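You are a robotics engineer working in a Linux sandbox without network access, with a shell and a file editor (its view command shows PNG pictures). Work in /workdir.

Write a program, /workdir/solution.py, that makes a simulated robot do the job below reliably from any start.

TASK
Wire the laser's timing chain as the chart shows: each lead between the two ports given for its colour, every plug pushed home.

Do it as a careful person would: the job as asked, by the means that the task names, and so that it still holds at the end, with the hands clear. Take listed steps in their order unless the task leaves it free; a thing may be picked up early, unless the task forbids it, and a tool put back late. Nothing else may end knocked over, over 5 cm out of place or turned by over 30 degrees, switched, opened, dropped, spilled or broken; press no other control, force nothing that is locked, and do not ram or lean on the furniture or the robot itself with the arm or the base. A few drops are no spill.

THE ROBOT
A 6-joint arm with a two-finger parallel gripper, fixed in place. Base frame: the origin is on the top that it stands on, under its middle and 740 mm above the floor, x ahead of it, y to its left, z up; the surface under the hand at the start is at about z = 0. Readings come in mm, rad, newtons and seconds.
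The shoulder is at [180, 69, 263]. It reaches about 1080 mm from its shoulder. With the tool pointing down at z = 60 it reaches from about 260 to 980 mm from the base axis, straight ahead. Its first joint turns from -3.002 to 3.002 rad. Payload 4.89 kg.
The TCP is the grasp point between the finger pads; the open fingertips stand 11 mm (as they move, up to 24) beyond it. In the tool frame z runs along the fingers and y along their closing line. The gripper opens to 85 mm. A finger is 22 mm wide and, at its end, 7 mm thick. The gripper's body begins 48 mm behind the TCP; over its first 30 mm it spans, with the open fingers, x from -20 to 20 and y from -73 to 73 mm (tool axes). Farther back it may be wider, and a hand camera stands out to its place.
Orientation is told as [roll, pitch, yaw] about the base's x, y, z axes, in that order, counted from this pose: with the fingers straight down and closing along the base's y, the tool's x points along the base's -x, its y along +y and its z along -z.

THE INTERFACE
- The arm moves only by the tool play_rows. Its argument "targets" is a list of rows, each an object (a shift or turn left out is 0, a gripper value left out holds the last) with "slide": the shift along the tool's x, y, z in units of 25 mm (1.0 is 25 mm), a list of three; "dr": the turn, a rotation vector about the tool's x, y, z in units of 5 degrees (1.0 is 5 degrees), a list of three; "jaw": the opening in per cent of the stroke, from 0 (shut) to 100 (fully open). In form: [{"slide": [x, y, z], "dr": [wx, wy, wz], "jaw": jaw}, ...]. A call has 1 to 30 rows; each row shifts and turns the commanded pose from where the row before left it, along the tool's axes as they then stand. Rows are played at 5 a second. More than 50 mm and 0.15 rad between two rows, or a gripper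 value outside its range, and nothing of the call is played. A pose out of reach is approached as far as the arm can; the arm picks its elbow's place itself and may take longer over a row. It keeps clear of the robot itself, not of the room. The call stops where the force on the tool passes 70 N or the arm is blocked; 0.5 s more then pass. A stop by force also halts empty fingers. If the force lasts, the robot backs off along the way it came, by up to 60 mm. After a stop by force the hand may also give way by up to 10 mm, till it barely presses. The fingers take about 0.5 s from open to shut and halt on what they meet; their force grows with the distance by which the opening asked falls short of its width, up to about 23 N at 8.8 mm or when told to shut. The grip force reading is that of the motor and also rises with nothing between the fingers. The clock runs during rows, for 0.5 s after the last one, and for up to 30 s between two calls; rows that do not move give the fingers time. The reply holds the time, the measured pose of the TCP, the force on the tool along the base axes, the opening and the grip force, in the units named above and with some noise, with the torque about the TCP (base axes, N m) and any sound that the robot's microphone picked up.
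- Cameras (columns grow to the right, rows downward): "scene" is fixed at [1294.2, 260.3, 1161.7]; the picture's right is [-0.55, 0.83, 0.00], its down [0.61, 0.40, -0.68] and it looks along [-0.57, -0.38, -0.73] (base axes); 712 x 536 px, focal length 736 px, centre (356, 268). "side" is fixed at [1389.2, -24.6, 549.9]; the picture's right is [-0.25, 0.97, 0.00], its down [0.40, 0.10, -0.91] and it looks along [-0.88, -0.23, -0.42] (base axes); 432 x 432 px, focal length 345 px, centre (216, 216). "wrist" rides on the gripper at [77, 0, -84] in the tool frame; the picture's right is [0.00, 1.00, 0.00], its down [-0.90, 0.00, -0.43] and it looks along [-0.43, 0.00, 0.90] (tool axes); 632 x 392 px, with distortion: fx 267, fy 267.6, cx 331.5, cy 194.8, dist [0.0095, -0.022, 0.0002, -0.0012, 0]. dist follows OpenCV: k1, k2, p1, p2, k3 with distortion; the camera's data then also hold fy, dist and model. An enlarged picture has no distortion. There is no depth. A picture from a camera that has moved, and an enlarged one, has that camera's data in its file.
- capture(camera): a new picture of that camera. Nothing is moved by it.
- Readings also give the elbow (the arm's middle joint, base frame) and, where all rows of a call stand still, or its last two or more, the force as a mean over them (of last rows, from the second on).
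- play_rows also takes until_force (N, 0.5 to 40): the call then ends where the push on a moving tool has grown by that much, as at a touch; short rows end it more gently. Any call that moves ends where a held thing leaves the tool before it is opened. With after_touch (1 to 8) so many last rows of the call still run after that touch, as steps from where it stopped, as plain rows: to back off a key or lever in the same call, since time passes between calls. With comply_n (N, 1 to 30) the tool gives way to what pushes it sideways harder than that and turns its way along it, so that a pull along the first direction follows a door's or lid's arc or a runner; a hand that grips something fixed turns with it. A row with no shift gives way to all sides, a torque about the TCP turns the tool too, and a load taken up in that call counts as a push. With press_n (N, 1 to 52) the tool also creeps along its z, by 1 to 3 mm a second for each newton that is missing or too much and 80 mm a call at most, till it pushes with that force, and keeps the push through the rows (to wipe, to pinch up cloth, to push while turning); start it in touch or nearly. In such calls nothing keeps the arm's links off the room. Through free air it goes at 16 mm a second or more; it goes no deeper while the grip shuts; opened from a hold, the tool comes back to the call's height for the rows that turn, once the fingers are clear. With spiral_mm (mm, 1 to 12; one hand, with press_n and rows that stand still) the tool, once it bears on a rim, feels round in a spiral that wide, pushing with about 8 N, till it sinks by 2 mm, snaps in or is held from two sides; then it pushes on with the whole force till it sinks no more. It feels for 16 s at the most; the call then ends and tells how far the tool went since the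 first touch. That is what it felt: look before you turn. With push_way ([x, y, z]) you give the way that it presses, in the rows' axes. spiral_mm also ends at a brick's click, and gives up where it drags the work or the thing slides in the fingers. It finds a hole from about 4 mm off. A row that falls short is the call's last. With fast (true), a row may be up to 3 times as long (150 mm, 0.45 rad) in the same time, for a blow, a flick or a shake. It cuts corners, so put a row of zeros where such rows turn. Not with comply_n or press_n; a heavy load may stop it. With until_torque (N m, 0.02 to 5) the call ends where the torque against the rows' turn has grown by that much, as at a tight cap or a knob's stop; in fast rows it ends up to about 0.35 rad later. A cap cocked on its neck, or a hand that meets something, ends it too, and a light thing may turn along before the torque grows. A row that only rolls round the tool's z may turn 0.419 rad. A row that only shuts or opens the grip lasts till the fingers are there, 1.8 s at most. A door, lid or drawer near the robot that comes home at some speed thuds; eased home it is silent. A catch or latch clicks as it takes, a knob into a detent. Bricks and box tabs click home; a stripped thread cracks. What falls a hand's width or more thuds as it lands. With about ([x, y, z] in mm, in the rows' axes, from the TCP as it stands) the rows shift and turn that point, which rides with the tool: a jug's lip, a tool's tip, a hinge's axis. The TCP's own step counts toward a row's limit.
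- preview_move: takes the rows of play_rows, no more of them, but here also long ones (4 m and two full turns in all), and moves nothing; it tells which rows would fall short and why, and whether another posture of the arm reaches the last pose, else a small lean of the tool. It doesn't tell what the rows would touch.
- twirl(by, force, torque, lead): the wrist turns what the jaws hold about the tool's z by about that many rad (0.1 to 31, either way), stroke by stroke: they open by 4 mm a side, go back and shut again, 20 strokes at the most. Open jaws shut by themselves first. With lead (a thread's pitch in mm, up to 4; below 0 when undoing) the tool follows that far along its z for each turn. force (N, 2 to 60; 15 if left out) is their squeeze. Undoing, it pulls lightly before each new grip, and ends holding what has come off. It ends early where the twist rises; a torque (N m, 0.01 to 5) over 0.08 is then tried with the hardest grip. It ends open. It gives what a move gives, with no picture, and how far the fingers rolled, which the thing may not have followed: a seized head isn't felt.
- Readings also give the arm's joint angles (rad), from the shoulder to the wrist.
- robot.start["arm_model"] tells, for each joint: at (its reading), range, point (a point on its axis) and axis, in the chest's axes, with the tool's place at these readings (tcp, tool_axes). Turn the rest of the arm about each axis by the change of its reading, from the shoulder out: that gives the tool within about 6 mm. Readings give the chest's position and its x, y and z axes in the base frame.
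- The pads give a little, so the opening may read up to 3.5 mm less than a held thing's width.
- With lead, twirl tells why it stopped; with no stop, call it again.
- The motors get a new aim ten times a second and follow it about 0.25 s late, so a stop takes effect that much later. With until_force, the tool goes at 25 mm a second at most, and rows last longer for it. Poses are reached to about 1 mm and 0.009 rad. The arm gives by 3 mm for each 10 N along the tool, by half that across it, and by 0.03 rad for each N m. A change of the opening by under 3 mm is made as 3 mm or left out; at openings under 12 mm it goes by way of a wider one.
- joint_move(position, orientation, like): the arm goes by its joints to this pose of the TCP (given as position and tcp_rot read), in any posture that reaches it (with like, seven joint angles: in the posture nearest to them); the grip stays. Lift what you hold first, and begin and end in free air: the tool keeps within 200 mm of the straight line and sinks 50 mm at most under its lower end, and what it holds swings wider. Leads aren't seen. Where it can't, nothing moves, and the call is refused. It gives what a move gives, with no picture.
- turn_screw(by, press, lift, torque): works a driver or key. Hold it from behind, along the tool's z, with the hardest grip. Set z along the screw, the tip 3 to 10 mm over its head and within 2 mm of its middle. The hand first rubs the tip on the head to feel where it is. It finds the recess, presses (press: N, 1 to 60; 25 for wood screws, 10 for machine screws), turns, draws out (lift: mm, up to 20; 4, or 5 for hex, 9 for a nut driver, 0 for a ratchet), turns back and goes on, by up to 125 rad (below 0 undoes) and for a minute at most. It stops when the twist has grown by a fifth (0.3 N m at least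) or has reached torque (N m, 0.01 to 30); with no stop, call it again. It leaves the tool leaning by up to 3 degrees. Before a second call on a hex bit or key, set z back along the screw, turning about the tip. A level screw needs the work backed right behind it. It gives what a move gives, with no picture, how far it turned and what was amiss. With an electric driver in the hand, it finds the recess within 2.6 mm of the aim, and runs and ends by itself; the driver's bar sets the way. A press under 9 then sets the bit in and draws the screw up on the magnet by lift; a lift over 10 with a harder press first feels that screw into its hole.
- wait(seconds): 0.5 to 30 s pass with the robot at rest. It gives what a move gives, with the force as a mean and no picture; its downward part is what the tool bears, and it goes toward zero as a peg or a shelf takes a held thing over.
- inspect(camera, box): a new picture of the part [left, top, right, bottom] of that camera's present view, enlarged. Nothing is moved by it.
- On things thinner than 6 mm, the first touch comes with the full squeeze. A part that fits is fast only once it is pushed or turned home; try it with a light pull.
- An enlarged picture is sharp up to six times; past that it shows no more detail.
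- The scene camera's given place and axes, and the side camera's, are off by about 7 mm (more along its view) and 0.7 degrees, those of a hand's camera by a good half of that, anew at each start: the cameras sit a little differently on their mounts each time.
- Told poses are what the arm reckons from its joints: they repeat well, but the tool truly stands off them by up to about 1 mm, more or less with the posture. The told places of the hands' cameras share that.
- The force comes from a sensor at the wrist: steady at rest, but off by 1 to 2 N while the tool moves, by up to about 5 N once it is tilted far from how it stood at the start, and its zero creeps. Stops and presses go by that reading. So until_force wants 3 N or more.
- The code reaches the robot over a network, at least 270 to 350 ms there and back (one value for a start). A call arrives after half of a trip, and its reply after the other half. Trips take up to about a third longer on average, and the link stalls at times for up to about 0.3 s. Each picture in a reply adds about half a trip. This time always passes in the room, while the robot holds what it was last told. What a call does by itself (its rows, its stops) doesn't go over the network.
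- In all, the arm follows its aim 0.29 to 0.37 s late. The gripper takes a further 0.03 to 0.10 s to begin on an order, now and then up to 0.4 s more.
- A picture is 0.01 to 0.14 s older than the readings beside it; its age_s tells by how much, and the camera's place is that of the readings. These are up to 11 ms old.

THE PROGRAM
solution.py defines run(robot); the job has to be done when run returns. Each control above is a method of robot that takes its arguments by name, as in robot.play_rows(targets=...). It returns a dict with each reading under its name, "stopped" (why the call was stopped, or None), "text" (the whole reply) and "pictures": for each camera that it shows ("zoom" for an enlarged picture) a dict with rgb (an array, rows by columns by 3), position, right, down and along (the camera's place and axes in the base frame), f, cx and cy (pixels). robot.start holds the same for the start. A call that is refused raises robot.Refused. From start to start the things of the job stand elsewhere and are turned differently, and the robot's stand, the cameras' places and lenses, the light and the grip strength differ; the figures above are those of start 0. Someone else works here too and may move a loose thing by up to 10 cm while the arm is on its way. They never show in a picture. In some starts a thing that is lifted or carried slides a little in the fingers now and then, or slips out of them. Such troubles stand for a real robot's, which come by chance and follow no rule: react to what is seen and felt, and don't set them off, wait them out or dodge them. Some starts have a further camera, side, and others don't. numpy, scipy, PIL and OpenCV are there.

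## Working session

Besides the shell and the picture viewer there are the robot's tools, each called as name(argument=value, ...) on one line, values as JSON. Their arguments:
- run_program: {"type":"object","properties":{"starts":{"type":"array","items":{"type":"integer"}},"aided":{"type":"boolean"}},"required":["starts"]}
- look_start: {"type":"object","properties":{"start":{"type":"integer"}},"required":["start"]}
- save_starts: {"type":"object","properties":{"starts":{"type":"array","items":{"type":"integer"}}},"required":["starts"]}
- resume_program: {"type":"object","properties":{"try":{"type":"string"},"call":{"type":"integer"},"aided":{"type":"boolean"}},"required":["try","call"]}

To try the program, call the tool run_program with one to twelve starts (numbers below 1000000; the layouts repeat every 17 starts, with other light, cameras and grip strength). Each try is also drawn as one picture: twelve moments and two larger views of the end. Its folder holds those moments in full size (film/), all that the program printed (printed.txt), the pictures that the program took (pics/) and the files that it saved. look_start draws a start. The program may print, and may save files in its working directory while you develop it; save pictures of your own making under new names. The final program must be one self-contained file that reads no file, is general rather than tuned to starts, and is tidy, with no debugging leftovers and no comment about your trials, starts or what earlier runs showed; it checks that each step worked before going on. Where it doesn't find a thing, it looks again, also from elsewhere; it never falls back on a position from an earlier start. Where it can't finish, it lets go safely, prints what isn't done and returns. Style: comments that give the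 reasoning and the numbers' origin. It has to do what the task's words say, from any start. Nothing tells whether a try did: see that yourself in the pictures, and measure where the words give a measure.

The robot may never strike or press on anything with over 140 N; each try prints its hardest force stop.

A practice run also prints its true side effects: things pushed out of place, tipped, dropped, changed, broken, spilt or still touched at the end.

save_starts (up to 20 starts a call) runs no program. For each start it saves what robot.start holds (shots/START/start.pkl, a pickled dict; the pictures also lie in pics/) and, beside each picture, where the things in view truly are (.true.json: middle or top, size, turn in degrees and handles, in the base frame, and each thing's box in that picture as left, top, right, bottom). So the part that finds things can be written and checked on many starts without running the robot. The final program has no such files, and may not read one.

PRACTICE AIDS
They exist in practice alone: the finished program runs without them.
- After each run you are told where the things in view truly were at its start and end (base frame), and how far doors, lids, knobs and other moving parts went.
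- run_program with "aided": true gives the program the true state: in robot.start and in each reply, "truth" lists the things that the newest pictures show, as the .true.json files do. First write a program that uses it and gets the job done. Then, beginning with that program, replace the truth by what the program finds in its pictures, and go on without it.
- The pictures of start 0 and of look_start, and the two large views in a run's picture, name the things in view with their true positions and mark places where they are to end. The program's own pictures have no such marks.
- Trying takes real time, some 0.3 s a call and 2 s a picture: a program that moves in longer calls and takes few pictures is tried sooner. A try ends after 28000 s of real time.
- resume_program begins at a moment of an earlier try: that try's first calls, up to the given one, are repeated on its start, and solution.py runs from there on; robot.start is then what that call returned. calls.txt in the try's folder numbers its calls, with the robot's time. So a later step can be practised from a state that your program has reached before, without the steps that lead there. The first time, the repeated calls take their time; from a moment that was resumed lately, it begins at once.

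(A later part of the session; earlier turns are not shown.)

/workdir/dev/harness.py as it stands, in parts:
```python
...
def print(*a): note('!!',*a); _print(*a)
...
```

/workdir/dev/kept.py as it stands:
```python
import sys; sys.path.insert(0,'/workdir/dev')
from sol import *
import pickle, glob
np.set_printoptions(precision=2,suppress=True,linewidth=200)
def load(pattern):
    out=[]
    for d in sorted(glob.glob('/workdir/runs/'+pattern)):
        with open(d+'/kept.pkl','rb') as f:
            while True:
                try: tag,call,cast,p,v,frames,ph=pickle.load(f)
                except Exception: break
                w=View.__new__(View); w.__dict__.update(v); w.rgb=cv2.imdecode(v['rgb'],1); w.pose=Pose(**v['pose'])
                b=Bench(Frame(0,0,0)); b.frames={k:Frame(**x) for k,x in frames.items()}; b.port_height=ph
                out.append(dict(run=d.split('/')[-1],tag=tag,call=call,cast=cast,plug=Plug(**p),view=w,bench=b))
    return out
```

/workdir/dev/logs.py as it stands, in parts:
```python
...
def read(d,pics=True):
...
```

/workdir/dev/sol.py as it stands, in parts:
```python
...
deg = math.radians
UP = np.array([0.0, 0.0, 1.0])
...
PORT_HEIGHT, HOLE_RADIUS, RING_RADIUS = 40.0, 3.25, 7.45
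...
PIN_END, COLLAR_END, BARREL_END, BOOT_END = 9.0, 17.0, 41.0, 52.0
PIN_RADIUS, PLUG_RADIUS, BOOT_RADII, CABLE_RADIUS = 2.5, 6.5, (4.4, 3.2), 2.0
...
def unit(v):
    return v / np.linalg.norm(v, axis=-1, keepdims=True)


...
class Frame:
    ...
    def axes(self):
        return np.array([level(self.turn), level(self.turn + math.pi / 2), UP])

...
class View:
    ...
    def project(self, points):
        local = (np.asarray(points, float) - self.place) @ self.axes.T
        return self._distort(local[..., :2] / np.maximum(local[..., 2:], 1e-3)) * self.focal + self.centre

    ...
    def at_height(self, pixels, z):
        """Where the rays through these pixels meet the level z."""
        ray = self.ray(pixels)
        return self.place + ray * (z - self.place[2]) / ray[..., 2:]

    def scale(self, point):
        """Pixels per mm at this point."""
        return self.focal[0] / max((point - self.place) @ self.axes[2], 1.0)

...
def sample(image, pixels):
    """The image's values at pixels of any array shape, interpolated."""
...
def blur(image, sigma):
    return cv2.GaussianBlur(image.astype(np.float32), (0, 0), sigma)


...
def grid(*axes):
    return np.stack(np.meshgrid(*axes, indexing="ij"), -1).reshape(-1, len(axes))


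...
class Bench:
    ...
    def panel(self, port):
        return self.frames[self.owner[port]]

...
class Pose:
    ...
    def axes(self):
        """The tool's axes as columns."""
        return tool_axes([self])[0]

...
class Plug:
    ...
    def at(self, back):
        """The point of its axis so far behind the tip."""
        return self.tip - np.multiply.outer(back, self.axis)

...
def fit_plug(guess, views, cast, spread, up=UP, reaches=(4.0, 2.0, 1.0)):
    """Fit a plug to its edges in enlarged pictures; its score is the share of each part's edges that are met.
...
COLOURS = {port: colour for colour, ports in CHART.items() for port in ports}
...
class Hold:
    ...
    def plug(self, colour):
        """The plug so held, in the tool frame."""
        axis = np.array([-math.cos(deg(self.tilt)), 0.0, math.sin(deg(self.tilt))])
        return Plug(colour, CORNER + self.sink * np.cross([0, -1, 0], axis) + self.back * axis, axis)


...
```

run_program(starts=[5010,5011,5012,5013,5014,5015,5016,5017,5018,5019,5020,5021])

```text
start 5010: the program ran to its end; ended at 920 s after 487 calls; force stops 0; side effects: none; picture: runs/046_start5010/film.png
truly, at the start (base frame, mm): green lead middle [715.0, -38.0, 3.0]; green plug middle [570.0, -106.0, 7.0], turned -47.0 degrees; green plug middle [593.0, -142.0, 7.0], turned 112.0 degrees; white lead middle [314.0, -124.0, 3.0]; white plug middle [474.0, -134.0, 7.0], turned 88.0 degrees; white plug middle [465.0, -177.0, 7.0], turned -110.0 degrees; red lead middle [605.0, -308.0, 3.0]; red plug middle [455.0, -365.0, 7.0], turned -51.0 degrees; red plug middle [475.0, -403.0, 7.0], turned 108.0 degrees; orange lead middle [297.0, -326.0, 3.0]; orange plug middle [421.0, -224.0, 7.0],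 turned 131.0 degrees; orange plug middle [444.0, -261.0, 7.0], turned -69.0 degrees; yellow lead middle [761.0, -370.0, 3.0]; yellow plug middle [601.0, -366.0, 7.0], turned -73.0 degrees; yellow plug middle [606.0, -409.0, 7.0], turned 86.0 degrees; blue lead middle [172.0, -384.0, 3.0]
truly, at the end (base frame, mm): green lead middle [462.0, -287.0, 15.0]; green plug middle [370.0, -438.0, 40.0], turned 174.0 degrees; green plug middle [545.0, -438.0, 40.0], turned 12.0 degrees; white lead middle [294.0, -339.0, 25.0]; white plug middle [154.0, -421.0, 40.0], turned 0.0 degrees; white plug middle [455.0, -438.0, 39.0], turned 59.0 degrees; red lead middle [716.0, -297.0, 16.0]; red plug middle [815.0, -438.0, 39.0], turned 104.0 degrees; red plug middle [635.0, -438.0, 40.0], turned 11.0 degrees; orange lead middle [238.0, -290.0, 15.0]; orange plug middle [209.0, -425.0, 40.0], turned 50.0 degrees; orange plug middle [310.0, -438.0, 40.0], turned 144.0 degrees; yellow lead middle [683.0, -302.0, 15.0]; yellow plug middle [755.0, -438.0, 40.0], turned 7.0 degrees; yellow plug middle [590.0, -438.0, 39.0], turned 5.0 degrees; blue lead middle [303.0, -345.0, 17.0]
All twelve plugs are home.

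start 5011: the program ran to its end; ended at 896 s after 493 calls; force stops 0; side effects: none; picture: runs/046_start5011/film.png
truly, at the start (base frame, mm): green lead middle [830.0, -71.0, 3.0]; green plug middle [679.0, -18.0, 7.0], turned -91.0 degrees; green plug middle [670.0, -60.0, 7.0], turned 68.0 degrees; white lead middle [216.0, -215.0, 3.0]; white plug middle [330.0, -102.0, 7.0], turned 142.0 degrees; white plug middle [356.0, -136.0, 7.0], turned -155.0 degrees; red lead middle [737.0, -236.0, 3.0]; red plug middle [601.0, -202.0, 7.0], turned -121.0 degrees; red plug middle [577.0, -237.0, 7.0], turned 48.0 degrees; orange lead middle [300.0, -188.0, 5.0]; orange plug middle [463.0, -190.0, 7.0], turned 127.0 degrees; orange plug middle [444.0, -229.0, 7.0], turned -126.0 degrees; yellow lead middle [824.0, -317.0, 3.0]; yellow plug middle [679.0, -263.0, 7.0], turned -112.0 degrees; yellow plug middle [662.0, -301.0, 7.0], turned 62.0 degrees; blue lead middle [201.0, -362.0, 3.0]
truly, at the end (base frame, mm): green lead middle [461.0, -250.0, 20.0]; green plug middle [370.0, -388.0, 40.0], turned 172.0 degrees; green plug middle [545.0, -388.0, 40.0], turned 57.0 degrees; white lead middle [274.0, -318.0, 27.0]; white plug middle [155.0, -388.0, 40.0], turned 9.0 degrees; white plug middle [455.0, -388.0, 40.0], turned 12.0 degrees; red lead middle [693.0, -240.0, 15.0]; red plug middle [816.0, -364.0, 39.0], turned 120.0 degrees; red plug middle [635.0, -388.0, 40.0], turned 174.0 degrees; orange lead middle [191.0, -280.0, 17.0]; orange plug middle [210.0, -388.0, 40.0], turned 174.0 degrees; orange plug middle [310.0, -388.0, 40.0], turned 13.0 degrees; yellow lead middle [683.0, -251.0, 14.0]; yellow plug middle [757.0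, -375.0, 40.0], turned 11.0 degrees; yellow plug middle [590.0, -388.0, 40.0], turned 63.0 degrees; blue lead middle [285.0, -344.0, 16.0]
All twelve plugs are home.

start 5012: the program ran to its end; ended at 974 s after 510 calls; force stops 0; side effects: none; picture: runs/046_start5012/film.png
truly, at the start (base frame, mm): green lead middle [752.0, -150.0, 3.0]; green plug middle [595.0, -122.0, 7.0], turned -82.0 degrees; green plug middle [593.0, -165.0, 7.0], turned 77.0 degrees; white lead middle [171.0, -192.0, 3.0]; white plug middle [330.0, -172.0, 7.0], turned 99.0 degrees; white plug middle [329.0, -215.0, 7.0], turned -107.0 degrees; red lead middle [823.0, -338.0, 3.0]; red plug middle [665.0, -308.0, 7.0], turned -80.0 degrees; red plug middle [663.0, -350.0, 7.0], turned -80.0 degrees; orange lead middle [303.0, -137.0, 3.0]; orange plug middle [463.0, -125.0, 7.0], turned 96.0 degrees; orange plug middle [461.0, -168.0, 7.0], turned -103.0 degrees; yellow lead middle [691.0, -398.0, 3.0]; yellow plug middle [552.0, -318.0, 7.0], turned -79.0 degrees; yellow plug middle [536.0, -358.0, 7.0], turned 33.0 degrees; blue lead middle [312.0, -246.0, 3.0]
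truly, at the end (base frame, mm): green lead middle [457.0, -301.0, 20.0]; green plug middle [370.0, -438.0, 41.0], turned -150.0 degrees; green plug middle [545.0, -438.0, 39.0], turned 56.0 degrees; white lead middle [270.0, -354.0, 34.0]; white plug middle [155.0, -438.0, 40.0], turned 178.0 degrees; white plug middle [455.0, -438.0, 40.0], turned 171.0 degrees; red lead middle [775.0, -358.0, 17.0]; red plug middle [811.0, -405.0, 40.0], turned 48.0 degrees; red plug middle [635.0, -438.0, 40.0], turned 0.0 degrees; orange lead middle [252.0, -289.0, 16.0]; orange plug middle [210.0, -438.0, 40.0], turned 37.0 degrees; orange plug middle [310.0, -438.0, 40.0], turned -2.0 degrees; yellow lead middle [737.0, -384.0, 13.0]; yellow plug middle [753.0, -421.0, 40.0], turned 21.0 degrees; yellow plug middle [590.0, -438.0, 40.0], turned 13.0 degrees; blue lead middle [277.0, -401.0, 17.0]
white lead to CH 2: the fingers shut to 0.0 mm
All twelve plugs are home.

start 5013: the program ran to its end; ended at 928 s after 493 calls; force stops 0; side effects: none; picture: runs/046_start5013/film.png
truly, at the start (base frame, mm): green lead middle [808.0, -109.0, 3.0]; green plug middle [648.0, -106.0, 7.0], turned -73.0 degrees; green plug middle [653.0, -149.0, 7.0], turned 86.0 degrees; white lead middle [327.0, -195.0, 3.0]; white plug middle [438.0, -78.0, 7.0], turned 139.0 degrees; white plug middle [463.0, -114.0, 7.0], turned -160.0 degrees; red lead middle [617.0, -251.0, 3.0]; red plug middle [474.0, -256.0, 7.0], turned -102.0 degrees; red plug middle [462.0, -297.0, 7.0], turned 67.0 degrees; orange lead middle [316.0, -153.0, 4.0]; orange plug middle [475.0, -173.0, 7.0], turned -73.0 degrees; orange plug middle [457.0, -237.0, 7.0], turned -112.0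 degrees; yellow lead middle [710.0, -276.0, 3.0]; yellow plug middle [550.0, -290.0, 7.0], turned -73.0 degrees; yellow plug middle [560.0, -332.0, 7.0], turned 92.0 degrees; blue lead middle [225.0, -315.0, 3.0]
truly, at the end (base frame, mm): green lead middle [464.0, -237.0, 16.0]; green plug middle [370.0, -388.0, 40.0], turned 177.0 degrees; green plug middle [545.0, -388.0, 40.0], turned 177.0 degrees; white lead middle [286.0, -299.0, 24.0]; white plug middle [155.0, -388.0, 40.0], turned 1.0 degrees; white plug middle [455.0, -388.0, 40.0], turned 4.0 degrees; red lead middle [712.0, -304.0, 17.0]; red plug middle [813.0, -369.0, 40.0], turned -177.0 degrees; red plug middle [635.0, -388.0, 40.0], turned 117.0 degrees; orange lead middle [244.0, -242.0, 14.0]; orange plug middle [210.0, -388.0, 40.0], turned 4.0 degrees; orange plug middle [310.0, -388.0, 40.0], turned 159.0 degrees; yellow lead middle [715.0, -263.0, 16.0]; yellow plug middle [754.0, -378.0, 40.0], turned 19.0 degrees; yellow plug middle [590.0, -388.0, 40.0], turned 124.0 degrees; blue lead middle [280.0, -340.0, 19.0]
red lead to LAMP: the fingers came down on something
All twelve plugs are home.

start 5014: the program ran to its end; ended at 834 s after 455 calls; force stops 0; side effects: none; picture: runs/046_start5014/film.png
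truly, at the start (base frame, mm): green lead middle [681.0, -130.0, 3.0]; green plug middle [521.0, -119.0, 7.0], turned -76.0 degrees; green plug middle [524.0, -162.0, 7.0], turned 83.0 degrees; white lead middle [384.0, -107.0, 3.0]; white plug middle [500.0, 4.0, 7.0], turned 135.0 degrees; white plug middle [525.0, -31.0, 7.0], turned -63.0 degrees; red lead middle [730.0, -226.0, 3.0]; red plug middle [571.0, -206.0, 7.0], turned -79.0 degrees; red plug middle [571.0, -249.0, 7.0], turned 80.0 degrees; orange lead middle [332.0, -262.0, 3.0]; orange plug middle [462.0, -263.0, 7.0], turned 131.0 degrees; orange plug middle [485.0, -300.0, 7.0], turned -69.0 degrees; yellow lead middle [713.0, -315.0, 3.0]; yellow plug middle [553.0, -323.0, 7.0], turned -69.0 degrees; yellow plug middle [561.0, -365.0, 7.0], turned 90.0 degrees; blue lead middle [219.0, -375.0, 3.0]
truly, at the end (base frame, mm): green lead middle [413.0, -250.0, 15.0]; green plug middle [370.0, -388.0, 40.0], turned 176.0 degrees; green plug middle [545.0, -388.0, 40.0], turned 19.0 degrees; white lead middle [307.0, -263.0, 30.0]; white plug middle [155.0, -388.0, 40.0], turned -165.0 degrees; white plug middle [455.0, -388.0, 40.0], turned 176.0 degrees; red lead middle [723.0, -248.0, 17.0]; red plug middle [819.0, -384.0, 40.0], turned 177.0 degrees; red plug middle [635.0, -388.0, 40.0], turned 161.0 degrees; orange lead middle [308.0, -263.0, 16.0]; orange plug middle [210.0, -388.0, 40.0], turned 2.0 degrees; orange plug middle [310.0, -388.0, 40.0], turned 7.0 degrees; yellow lead middle [687.0, -254.0, 17.0]; yellow plug middle [759.0, -385.0, 40.0], turned 10.0 degrees; yellow plug middle [590.0, -388.0, 40.0], turned 1.0 degrees; blue lead middle [291.0, -354.0, 14.0]
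All twelve plugs are home.

start 5015: the program ran to its end; ended at 1254 s after 605 calls; force stops 0; side effects: none; picture: runs/046_start5015/film.png
truly, at the start (base frame, mm): green lead middle [746.0, -208.0, 3.0]; green plug middle [610.0, -123.0, 6.0], turned 63.0 degrees; green plug middle [592.0, -162.0, 6.0], turned 65.0 degrees; white lead middle [364.0, -169.0, 3.0]; white plug middle [476.0, -55.0, 7.0], turned -65.0 degrees; white plug middle [502.0, -89.0, 7.0], turned -130.0 degrees; red lead middle [726.0, -263.0, 3.0]; red plug middle [571.0, -246.0, 6.0], turned -93.0 degrees; red plug middle [564.0, -275.0, 6.0], turned -90.0 degrees; orange lead middle [276.0, -120.0, 4.0]; orange plug middle [424.0, -187.0, 7.0], turned 25.0 degrees; orange plug middle [396.0, -225.0, 7.0], turned -118.0 degrees; yellow lead middle [782.0, -323.0, 3.0]; yellow plug middle [622.0, -331.0, 7.0], turned 93.0 degrees; yellow plug middle [630.0, -373.0, 7.0], turned 59.0 degrees; blue lead middle [194.0, -388.0, 3.0]
truly, at the end (base frame, mm): green lead middle [534.0, -336.0, 20.0]; green plug middle [370.0, -438.0, 40.0], turned 178.0 degrees; green plug middle [546.0, -438.0, 40.0], turned 174.0 degrees; white lead middle [302.0, -323.0, 34.0]; white plug middle [155.0, -438.0, 40.0], turned 167.0 degrees; white plug middle [455.0, -438.0, 39.0], turned -3.0 degrees; red lead middle [642.0, -350.0, 36.0]; red plug middle [635.0, -436.0, 41.0], turned -177.0 degrees; red plug middle [820.0, -421.0, 40.0], turned -172.0 degrees; orange lead middle [245.0, -291.0, 15.0]; orange plug middle [210.0, -438.0, 40.0], turned 2.0 degrees; orange plug middle [310.0, -438.0, 40.0], turned 16.0 degrees; yellow lead middle [677.0, -296.0, 14.0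]; yellow plug middle [761.0, -423.0, 40.0], turned 5.0 degrees; yellow plug middle [590.0, -438.0, 40.0], turned 85.0 degrees; blue lead middle [282.0, -379.0, 19.0]
yellow lead to Q-SWITCH: the fingers came down on something
red lead to A: the lead is caught
red lead to A: the fingers came down on something
white lead to E: the fingers came down on something
red lead to A: the fingers came down on something
red lead to A: the plug slipped out of the fingers
red lead to LAMP: the fingers came down on something
red lead to LAMP: the lead is caught
All twelve plugs are home.

start 5016: the program ran to its end; ended at 882 s after 475 calls; force stops 0; side effects: none; picture: runs/046_start5016/film.png
truly, at the start (base frame, mm): green lead middle [839.0, -145.0, 3.0]; green plug middle [678.0, -124.0, 7.0], turned 82.0 degrees; green plug middle [683.0, -163.0, 7.0], turned 92.0 degrees; white lead middle [343.0, -104.0, 3.0]; white plug middle [496.0, -59.0, 7.0], turned 107.0 degrees; white plug middle [503.0, -101.0, 7.0], turned -91.0 degrees; red lead middle [674.0, -97.0, 4.0]; red plug middle [531.0, -165.0, 7.0], turned -52.0 degrees; red plug middle [556.0, -200.0, 7.0], turned -52.0 degrees; orange lead middle [290.0, -264.0, 4.0]; orange plug middle [453.0, -244.0, 6.0], turned 95.0 degrees; orange plug middle [443.0, -293.0, 6.0], turned 87.0 degrees; yellow lead middle [735.0, -253.0, 3.0]; yellow plug middle [582.0, -308.0, 7.0], turned -62.0 degrees; yellow plug middle [605.0, -344.0, 7.0], turned 115.0 degrees; blue lead middle [221.0, -283.0, 3.0]
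truly, at the end (base frame, mm): green lead middle [463.0, -237.0, 15.0]; green plug middle [370.0, -388.0, 40.0], turned 175.0 degrees; green plug middle [545.0, -388.0, 40.0], turned 24.0 degrees; white lead middle [305.0, -274.0, 19.0]; white plug middle [155.0, -388.0, 40.0], turned 44.0 degrees; white plug middle [455.0, -388.0, 39.0], turned 36.0 degrees; red lead middle [719.0, -256.0, 20.0]; red plug middle [815.0, -388.0, 40.0], turned 155.0 degrees; red plug middle [635.0, -388.0, 40.0], turned 134.0 degrees; orange lead middle [198.0, -276.0, 14.0]; orange plug middle [210.0, -388.0, 40.0], turned 2.0 degrees; orange plug middle [310.0, -388.0, 39.0], turned 19.0 degrees; yellow lead middle [685.0, -253.0, 15.0]; yellow plug middle [755.0, -388.0, 40.0], turned 171.0 degrees; yellow plug middle [590.0, -388.0, 40.0], turned 165.0 degrees; blue lead middle [291.0, -321.0, 22.0]
All twelve plugs are home.

start 5017: the program ran to its end; ended at 1311 s after 776 calls; force stops 0; side effects: none; picture: runs/046_start5017/film.png
truly, at the start (base frame, mm): green lead middle [699.0, 75.0, 3.0]; green plug middle [556.0, 2.0, 7.0], turned -45.0 degrees; green plug middle [581.0, -33.0, 7.0], turned 114.0 degrees; white lead middle [254.0, -31.0, 3.0]; white plug middle [414.0, -33.0, 7.0], turned 90.0 degrees; white plug middle [407.0, -76.0, 7.0], turned -108.0 degrees; red lead middle [648.0, -178.0, 3.0]; red plug middle [490.0, -152.0, 7.0], turned -82.0 degrees; red plug middle [489.0, -195.0, 7.0], turned 78.0 degrees; orange lead middle [167.0, -181.0, 3.0]; orange plug middle [320.0, -132.0, 7.0], turned 109.0 degrees; orange plug middle [327.0, -175.0, 7.0], turned -89.0 degrees; yellow lead middle [726.0, -287.0, 3.0]; yellow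 plug middle [576.0, -256.0, 7.0], turned -103.0 degrees; yellow plug middle [563.0, -297.0, 7.0], turned 69.0 degrees; blue lead middle [192.0, -314.0, 3.0]
truly, at the end (base frame, mm): green lead middle [473.0, -258.0, 25.0]; green plug middle [320.0, -338.0, 40.0], turned 3.0 degrees; green plug middle [496.0, -338.0, 40.0], turned 11.0 degrees; white lead middle [257.0, -224.0, 21.0]; white plug middle [105.0, -339.0, 40.0], turned -141.0 degrees; white plug middle [405.0, -338.0, 40.0], turned -164.0 degrees; red lead middle [673.0, -200.0, 15.0]; red plug middle [765.0, -338.0, 40.0], turned 8.0 degrees; red plug middle [585.0, -338.0, 39.0], turned 59.0 degrees; orange lead middle [206.0, -190.0, 13.0]; orange plug middle [160.0, -339.0, 40.0], turned 5.0 degrees; orange plug middle [260.0, -338.0, 39.0], turned 158.0 degrees; yellow lead middle [641.0, -207.0, 14.0]; yellow plug middle [705.0, -338.0, 40.0], turned 170.0 degrees; yellow plug middle [540.0, -338.0, 39.0], turned 5.0 degrees; blue lead middle [251.0, -264.0, 30.0]
blue lead to TRIG: the lead is caught
blue lead to TRIG: the plug doesn't stay in its port
blue lead to TRIG: the lead is caught
blue lead to TRIG: neither the plug nor its cable can be reached
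All twelve plugs are home.

start 5018: the program ran to its end; ended at 895 s after 472 calls; force stops 0; side effects: none; picture: runs/046_start5018/film.png
truly, at the start (base frame, mm): green lead middle [815.0, -238.0, 4.0]; green plug middle [672.0, -173.0, 6.0], turned 82.0 degrees; green plug middle [655.0, -211.0, 7.0], turned 115.0 degrees; white lead middle [232.0, -221.0, 3.0]; white plug middle [361.0, -119.0, 7.0], turned 98.0 degrees; white plug middle [377.0, -163.0, 7.0], turned -44.0 degrees; red lead middle [782.0, -227.0, 4.0]; red plug middle [623.0, -255.0, 6.0], turned 105.0 degrees; red plug middle [637.0, -293.0, 6.0], turned 109.0 degrees; orange lead middle [268.0, -179.0, 4.0]; orange plug middle [424.0, -218.0, 7.0], turned 70.0 degrees; orange plug middle [408.0, -258.0, 7.0], turned 75.0 degrees; yellow lead middle [697.0, -332.0, 3.0]; yellow plug middle [539.0, -303.0, 7.0], turned -56.0 degrees; yellow plug middle [558.0, -341.0, 7.0], turned 111.0 degrees; blue lead middle [270.0, -402.0, 3.0]
truly, at the end (base frame, mm): green lead middle [505.0, -364.0, 20.0]; green plug middle [370.0, -438.0, 40.0], turned 0.0 degrees; green plug middle [545.0, -438.0, 40.0], turned 3.0 degrees; white lead middle [301.0, -345.0, 23.0]; white plug middle [152.0, -411.0, 40.0], turned 7.0 degrees; white plug middle [455.0, -438.0, 40.0], turned 16.0 degrees; red lead middle [744.0, -316.0, 14.0]; red plug middle [815.0, -438.0, 40.0], turned -174.0 degrees; red plug middle [635.0, -438.0, 40.0], turned 175.0 degrees; orange lead middle [231.0, -290.0, 14.0]; orange plug middle [207.0, -414.0, 40.0], turned 42.0 degrees; orange plug middle [310.0, -438.0, 40.0], turned -178.0 degrees; yellow lead middle [752.0, -391.0, 14.0];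 yellow plug middle [755.0, -438.0, 40.0], turned 12.0 degrees; yellow plug middle [590.0, -438.0, 40.0], turned 36.0 degrees; blue lead middle [299.0, -353.0, 13.0]
All twelve plugs are home.

start 5019: the program ran to its end; ended at 998 s after 538 calls; force stops 0; side effects: none; picture: runs/046_start5019/film.png
truly, at the start (base frame, mm): green lead middle [505.0, -556.0, 3.0]; green plug middle [432.0, -413.0, 7.0], turned -135.0 degrees; green plug middle [397.0, -438.0, 7.0], turned 24.0 degrees; white lead middle [198.0, -111.0, 3.0]; white plug middle [288.0, -243.0, 7.0], turned 36.0 degrees; white plug middle [250.0, -262.0, 7.0], turned -162.0 degrees; red lead middle [297.0, -598.0, 3.0]; red plug middle [241.0, -444.0, 6.0], turned 26.0 degrees; red plug middle [205.0, -471.0, 6.0], turned 26.0 degrees; orange lead middle [111.0, -240.0, 3.0]; orange plug middle [232.0, -345.0, 7.0], turned 50.0 degrees; orange plug middle [199.0, -374.0, 7.0], turned -148.0 degrees; yellow lead middle [325.0, -775.0, 3.0]; yellow plug middle [309.0, -615.0, 7.0], turned 7.0 degrees; yellow plug middle [266.0, -626.0, 7.0], turned -133.0 degrees; blue lead middle [-44.0, -316.0, 3.0]
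truly, at the end (base frame, mm): green lead middle [217.0, -430.0, 19.0]; green plug middle [58.0, -465.0, 40.0], turned 134.0 degrees; green plug middle [182.0, -589.0, 40.0], turned 123.0 degrees; white lead middle [58.0, -327.0, 27.0]; white plug middle [118.0, -526.0, 40.0], turned -40.0 degrees; white plug middle [-94.0, -314.0, 40.0], turned -45.0 degrees; red lead middle [409.0, -695.0, 17.0]; red plug middle [373.0, -780.0, 40.0], turned 136.0 degrees; red plug middle [245.0, -653.0, 40.0], turned 132.0 degrees; orange lead middle [84.0, -280.0, 15.0]; orange plug middle [-55.0, -353.0, 40.0], turned -45.0 degrees; orange plug middle [15.0, -423.0, 40.0], turned -42.0 degrees; yellow lead middle [340.0, -712.0, 10.0]; yellow plug middle [330.0, -738.0, 40.0], turned -43.0 degrees; yellow plug middle [214.0, -621.0, 40.0], turned -44.0 degrees; blue lead middle [38.0, -357.0, 18.0]
white lead to E: the fingers came down on something
All twelve plugs are home.

start 5020: the program ran to its end; ended at 938 s after 480 calls; force stops 0; side effects: none; picture: runs/046_start5020/film.png
truly, at the start (base frame, mm): green lead middle [700.0, 5.0, 3.0]; green plug middle [553.0, -59.0, 7.0], turned -49.0 degrees; green plug middle [575.0, -96.0, 7.0], turned 111.0 degrees; white lead middle [300.0, -70.0, 3.0]; white plug middle [461.0, -39.0, 6.0], turned 93.0 degrees; white plug middle [456.0, -83.0, 6.0], turned 93.0 degrees; red lead middle [723.0, -288.0, 4.0]; red plug middle [592.0, -187.0, 7.0], turned -116.0 degrees; red plug middle [584.0, -222.0, 7.0], turned 105.0 degrees; orange lead middle [336.0, -149.0, 3.0]; orange plug middle [486.0, -205.0, 6.0], turned -114.0 degrees; orange plug middle [466.0, -242.0, 6.0], turned -118.0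 degrees; yellow lead middle [656.0, -285.0, 3.0]; yellow plug middle [492.0, -301.0, 7.0], turned -72.0 degrees; yellow plug middle [511.0, -344.0, 7.0], turned 97.0 degrees; blue lead middle [248.0, -324.0, 3.0]
truly, at the end (base frame, mm): green lead middle [462.0, -237.0, 14.0]; green plug middle [370.0, -388.0, 40.0], turned 176.0 degrees; green plug middle [545.0, -388.0, 40.0], turned 159.0 degrees; white lead middle [296.0, -277.0, 25.0]; white plug middle [155.0, -388.0, 40.0], turned 179.0 degrees; white plug middle [455.0, -388.0, 40.0], turned 3.0 degrees; red lead middle [741.0, -284.0, 20.0]; red plug middle [635.0, -388.0, 40.0], turned -180.0 degrees; red plug middle [818.0, -345.0, 40.0], turned 0.0 degrees; orange lead middle [266.0, -239.0, 19.0]; orange plug middle [210.0, -388.0, 40.0], turned 176.0 degrees; orange plug middle [310.0, -388.0, 40.0], turned 178.0 degrees; yellow lead middle [707.0, -273.0, 14.0]; yellow plug middle [758.0, -345.0, 40.0], turned 167.0 degrees; yellow plug middle [590.0, -388.0, 40.0], turned 119.0 degrees; blue lead middle [299.0, -305.0, 28.0]
All twelve plugs are home.

start 5021: the program ran to its end; ended at 903 s after 477 calls; force stops 0; side effects: none; picture: runs/046_start5021/film.png
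truly, at the start (base frame, mm): green lead middle [694.0, -33.0, 3.0]; green plug middle [536.0, -63.0, 7.0], turned -62.0 degrees; green plug middle [550.0, -103.0, 7.0], turned 98.0 degrees; white lead middle [318.0, -193.0, 3.0]; white plug middle [473.0, -145.0, 7.0], turned 108.0 degrees; white plug middle [476.0, -188.0, 7.0], turned -86.0 degrees; red lead middle [774.0, -193.0, 3.0]; red plug middle [616.0, -171.0, 7.0], turned -80.0 degrees; red plug middle [615.0, -214.0, 7.0], turned 79.0 degrees; orange lead middle [235.0, -254.0, 3.0]; orange plug middle [382.0, -191.0, 7.0], turned 106.0 degrees; orange plug middle [394.0, -234.0, 7.0], turned -88.0 degrees; yellow lead middle [699.0, -356.0, 3.0]; yellow plug middle [560.0, -276.0, 7.0], turned -102.0 degrees; yellow plug middle [544.0, -315.0, 7.0], turned 57.0 degrees; blue lead middle [185.0, -364.0, 3.0]
truly, at the end (base frame, mm): green lead middle [460.0, -250.0, 20.0]; green plug middle [370.0, -388.0, 40.0], turned 179.0 degrees; green plug middle [545.0, -388.0, 40.0], turned 11.0 degrees; white lead middle [305.0, -278.0, 17.0]; white plug middle [155.0, -388.0, 40.0], turned 30.0 degrees; white plug middle [455.0, -388.0, 40.0], turned 173.0 degrees; red lead middle [725.0, -249.0, 17.0]; red plug middle [815.0, -388.0, 40.0], turned 32.0 degrees; red plug middle [635.0, -388.0, 40.0], turned 111.0 degrees; orange lead middle [252.0, -239.0, 14.0]; orange plug middle [210.0, -388.0, 39.0], turned 48.0 degrees; orange plug middle [310.0, -388.0, 39.0], turned 88.0 degrees; yellow lead middle [688.0, -254.0, 14.0]; yellow plug middle [755.0, -388.0, 39.0], turned 158.0 degrees; yellow plug middle [590.0, -388.0, 39.0], turned 54.0 degrees; blue lead middle [296.0, -362.0, 11.0]
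All twelve plugs are home.
```

```bash
cd /workdir/dev; cmp ../solution.py old/final_v35.py && echo same; cat > t63.py <<'EOF'
import sys,glob,os,cv2,json,numpy as np
def last(r): return sorted(glob.glob(f'../runs/{r}/pics/*_zoom.png'),key=lambda f:int(os.path.basename(f).split('_')[0]))
r=sys.argv[1]; n=int(sys.argv[2]); tiles=[]
for f in last(r)[-n:]:
    t=cv2.resize(cv2.imread(f),(310,192),interpolation=cv2.INTER_AREA)
    cv2.putText(t,r[-4:]+' '+os.path.basename(f)[:3],(3,14),0,0.5,(0,255,255),1); tiles.append(t)
while len(tiles)%4: tiles.append(0*tiles[0])
cv2.imwrite('m1.png',np.vstack([np.hstack(tiles[i:i+4]) for i in range(0,len(tiles),4)]))
EOF
python3 t63.py 046_start5015 28; tail -90 ../runs/046_start5015/calls.txt | awk '{printf "%s:%s%s ", $1, substr($4,1,2), ""}'
```

```text
same
516:pl 517:pl 518:pl 519:pl 520:in 521:pl 522:in 523:pl 524:in 525:pl 526:pl 527:pl 528:pl 529:pl 530:in 531:pl 532:in 533:pl 534:in 535:pl 536:pl 537:pl 538:pl 539:pl 540:pl 541:pl 542:pl 543:pl 544:pl 545:in 546:pl 547:in 548:pl 549:in 550:pl 551:pl 552:pl 553:pl 554:pl 555:in 556:pl 557:wa 558:pl 559:pl 560:pl 561:pl 562:pl 563:pl 564:pl 565:pl 566:pl 567:pl 568:pl 569:pl 570:pl 571:pl 572:pl 573:pl 574:pl 575:pl 576:in 577:pl 578:in 579:pl 580:in 581:pl 582:in 583:pl 584:in 585:pl 586:in 587:pl 588:in 589:pl 590:in 591:pl 592:in 593:pl 594:in 595:pl 596:in 597:pl 598:in 599:pl 600:in 601:pl 602:in 603:pl 604:in 605:pl 
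```

View /workdir/dev/m1.png

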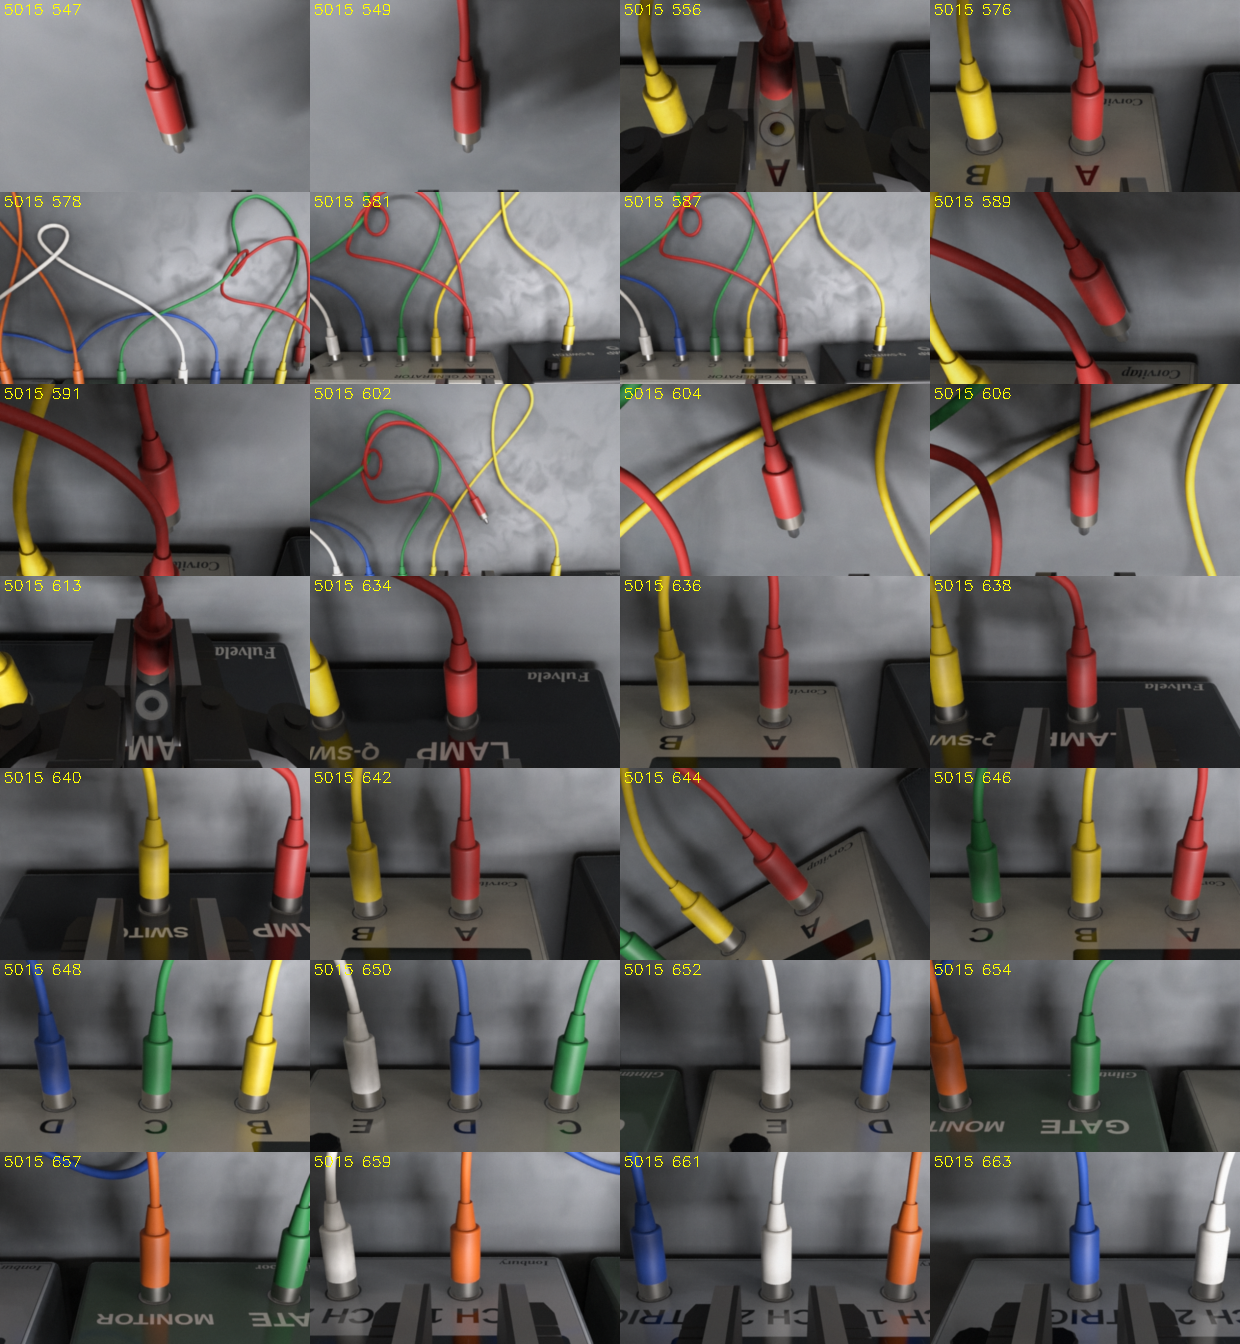

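```bash
cd /workdir/dev; python3 - <<'EOF'
import cv2,numpy as np
out=[]
for n,box in ((576,(0.08,0.55,0.62,0.95)),(636,(0.08,0.5,0.62,0.9)),(642,(0.08,0.5,0.62,0.9)),(646,(0.4,0.5,0.94,0.9))):
    im=cv2.imread(f'../runs/046_start5015/pics/{n}_zoom.png'); h,w=im.shape[:2]
    c=im[int(box[1]*h):int(box[3]*h),int(box[0]*w):int(box[2]*w)]
    c=cv2.resize(c,(640,294),interpolation=cv2.INTER_CUBIC); c=np.clip(c*1.5,0,255).astype(np.uint8)
    cv2.putText(c,str(n),(3,18),0,0.6,(0,255,255),1); out.append(c)
cv2.imwrite('m1.png',np.vstack([np.hstack(out[:2]),np.hstack(out[2:])]))
EOF
cat t53.py | head -40
```

```text
from kept import *
import logs,os,pickle,sol
from multiprocessing import Pool
def one(run):
    try: ks=[k for k in load(run) if k['tag']=='seated']; L=logs.read(run,False)
    except Exception as e: return []
    out=[]
    for k in ks:
        home=k['plug']; v=k['view']; rep=L[k['call']][2]
        true=None
        for t in rep.get('truth',[]) if isinstance(rep,dict) else []:
            if t['name']==home.colour+' plug' and math.dist(t['centre'],home.at(26.))<16: true=(home.at(26.)-t['centre'])@home.axis
        fits=[]
        for g in (0.,4.,8.):
            p=fit_plug(replace(home,tip=home.tip-g*home.axis),[v],k['cast'],np.array([4,1,0.4,deg(2),deg(1+g/2)]))
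            fits.append(((home.tip-p.tip)@home.axis,p.score))
        out.append((run,k['call'],home.colour,true,fits))
    return out
if __name__=='__main__':
    runs=[r for r in sorted(os.listdir('../runs')) if r[:3] in ('033','034','035','036','038','039')]
    with Pool(2) as p: R=sum(p.map(one,runs),[])
    pickle.dump(R,open('t53.pkl','wb')); print(len(R))
```

View /workdir/dev/m1.png

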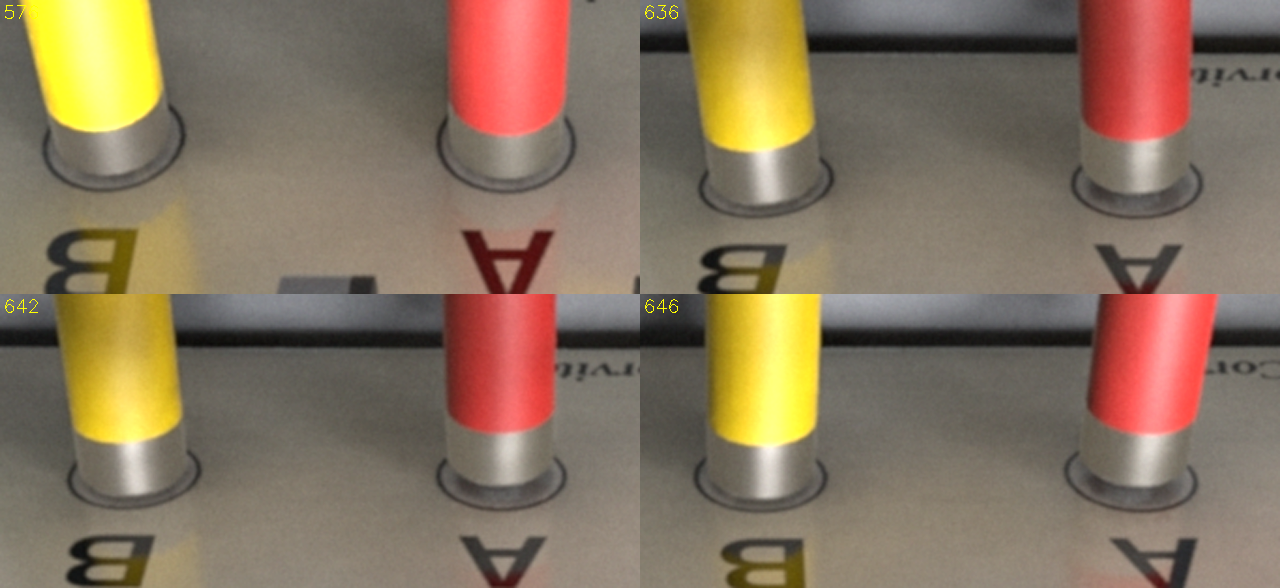

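```bash
cd /workdir/dev; cat kept.py; cat > t64.py <<'EOF'
from kept import *
import os,random
random.seed(1)
rows={}
for run in ['045_start4024','045_start4101','045_start4135','045_start4028','042_start4067','045_start4070']:
    ks=[k for k in load(run) if k['tag']=='seated'][-12:]
    for k in ks:
        b=k['bench']; home=k['plug']; v=k['view']
        port=min(COLOURS,key=lambda p:math.dist(b.port(p),home.at(9.)))
        if port not in ('LAMP','Q-SWITCH','B','GATE','CH 2','TRIG'): continue
        P=b.panel(port)
        pts=b.port(port)+grid(np.arange(14,-12,-0.14),np.arange(14,-14,-0.14))@np.array([UP,P.axes[0]])
        im=sample(v.rgb,v.project(pts).reshape(186,200,2))
        im=np.clip(im*(110/im.mean()),0,255).astype(np.uint8)
        rows.setdefault(run,{})[port]=im[...,::-1]
cv2.imwrite('m1.png',np.vstack([np.hstack([r.get(p,np.zeros((186,200,3),np.uint8)) for p in ('LAMP','Q-SWITCH','B','GATE','CH 2','TRIG')]) for r in rows.values()]))
EOF
python3 t64.py
```

```text
import sys; sys.path.insert(0,'/workdir/dev')
from sol import *
import pickle, glob
np.set_printoptions(precision=2,suppress=True,linewidth=200)
def load(pattern):
    out=[]
    for d in sorted(glob.glob('/workdir/runs/'+pattern)):
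        with open(d+'/kept.pkl','rb') as f:
            while True:
                try: tag,call,cast,p,v,frames,ph=pickle.load(f)
                except Exception: break
                w=View.__new__(View); w.__dict__.update(v); w.rgb=cv2.imdecode(v['rgb'],1); w.pose=Pose(**v['pose'])
                b=Bench(Frame(0,0,0)); b.frames={k:Frame(**x) for k,x in frames.items()}; b.port_height=ph
                out.append(dict(run=d.split('/')[-1],tag=tag,call=call,cast=cast,plug=Plug(**p),view=w,bench=b))
    return out
```

View /workdir/dev/m1.png

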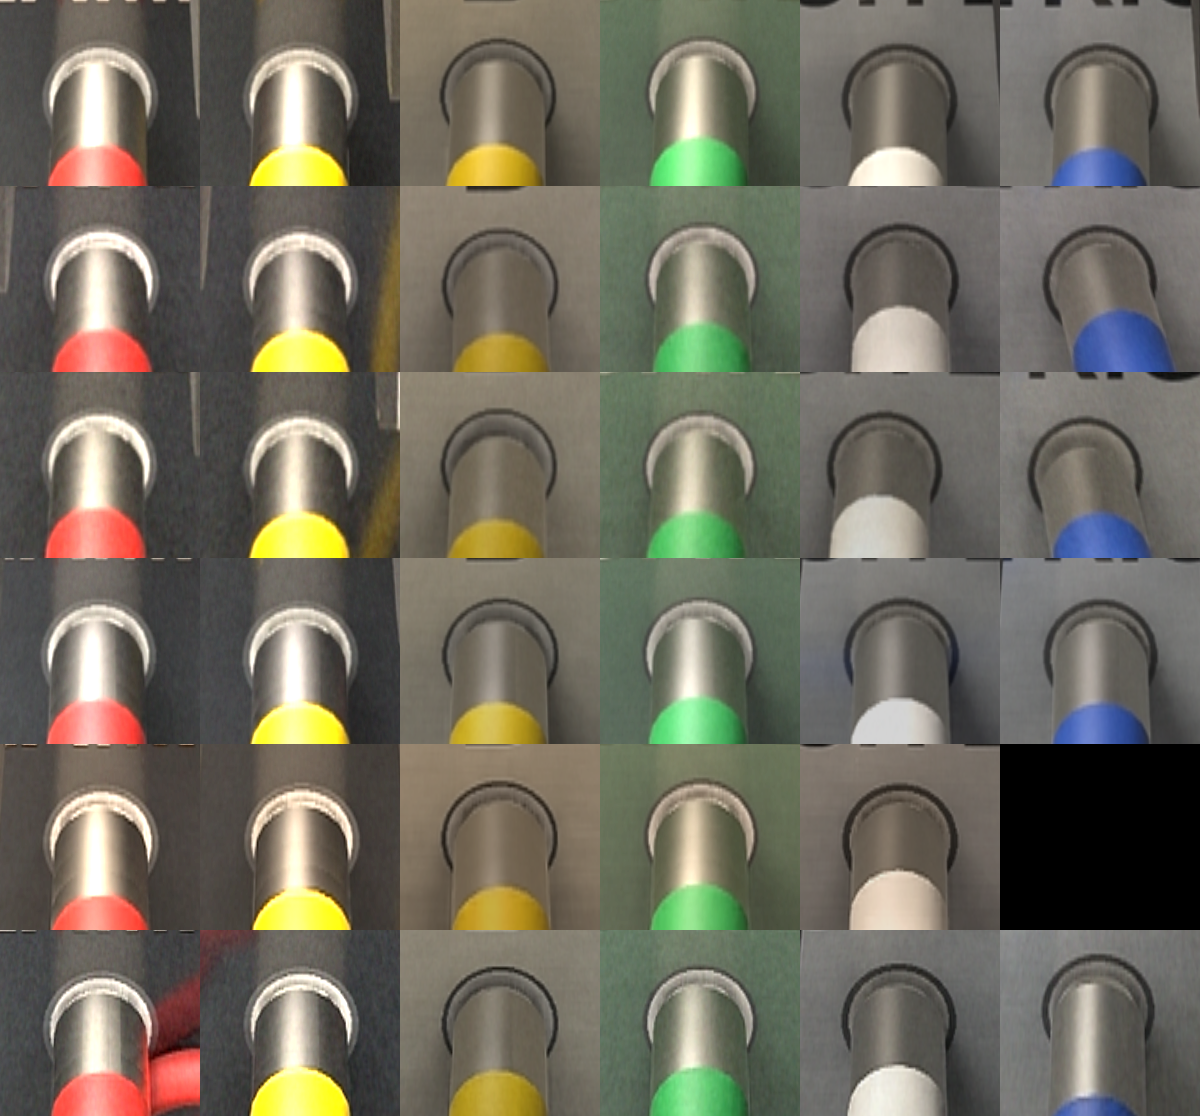

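```bash
cd /workdir/dev; cat > ringfit.py <<'EOF'
from kept import *
def ring_shift(bench, view, port):
    panel, place = bench.panel(port), bench.port(port)
    light = np.log(blur(view.rgb.mean(2), max(0.6, 0.12 * view.scale(place))) + 10)
    angles = np.radians(np.linspace(-10, 190, 41))
    spokes = np.outer(np.cos(angles), panel.axes[0]) + np.outer(np.sin(angles), UP)
    best = np.zeros(3)
    for reach, step in ((4.0, 0.2), (0.3, 0.05)):
        shifts = best + grid(*[np.arange(-reach, reach + 0.01, step)] * 2, [0]) @ panel.axes
        inner, outer = (sample(light, view.project(place + shifts[:, None] + spokes * (RING_RADIUS + d))) for d in (-0.35, 0.35))
        score = np.tanh((inner - outer) / 0.2).mean(1)
        best = shifts[score.argmax()]
    return best, score.max()
def border_out(bench, view, port, plug):
    top = view.at_height(view.project(plug.at(COLLAR_END) + PLUG_RADIUS * UP), bench.port_height + PLUG_RADIUS)
    return (top - bench.port(port)) @ bench.panel(port).axes.T - [0, COLLAR_END - PIN_END, 0]
EOF
cat > t65.py <<'EOF'
from ringfit import *
import logs,os,pickle
from multiprocessing import Pool
def one(run):
    try: ks=[k for k in load(run) if k['tag']=='seated']; L=logs.read(run,False)
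    except Exception as e: return []
    out=[]
    for k in ks:
        home=k['plug']; v=k['view']; rep=L[k['call']][2]; b=k['bench']
        port=min(COLOURS,key=lambda p:math.dist(b.port(p),home.at(9.)))
        true=None
        for t in rep.get('truth',[]) if isinstance(rep,dict) else []:
            if t['name']==home.colour+' plug' and math.dist(t['centre'],home.at(26.))<16: true=(home.at(26.)-t['centre'])@home.axis
        p=max((fit_plug(replace(home,tip=home.tip-g*home.axis),[v],k['cast'],np.array([4,1,0.4,deg(2),deg(1+g/2)])) for g in (0.,4.,8.)),key=lambda p:p.score.sum())
        ok=p.score[:2].mean()>0.4 and max(p.score[2],p.score[4:].mean())>0.65
        s,sc=ring_shift(b,v,port); s=s@b.panel(port).axes.T
        ray=unit(b.port(port)-v.place)@b.panel(port).axes.T
        out.append(dict(run=run,call=k['call'],port=port,true=true,ok=ok,old=(home.tip-p.tip)@home.axis,border=border_out(b,v,port,p),ring=s,sc=sc,ray=ray,score=p.score,dist=math.dist(b.port(port),v.place)))
    return out
if __name__=='__main__':
    runs=[r for r in sorted(os.listdir('../runs')) if r[:3] in ('036','038','039','040','042','045')]
    with Pool(2) as p: R=sum(p.map(one,runs),[])
    pickle.dump(R,open('t65.pkl','wb')); print(len(R))
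EOF
time OMP_NUM_THREADS=1 python3 t65.py
```

```text
1607
real	4m0.200s
user	7m26.972s
sys	0m3.088s
```

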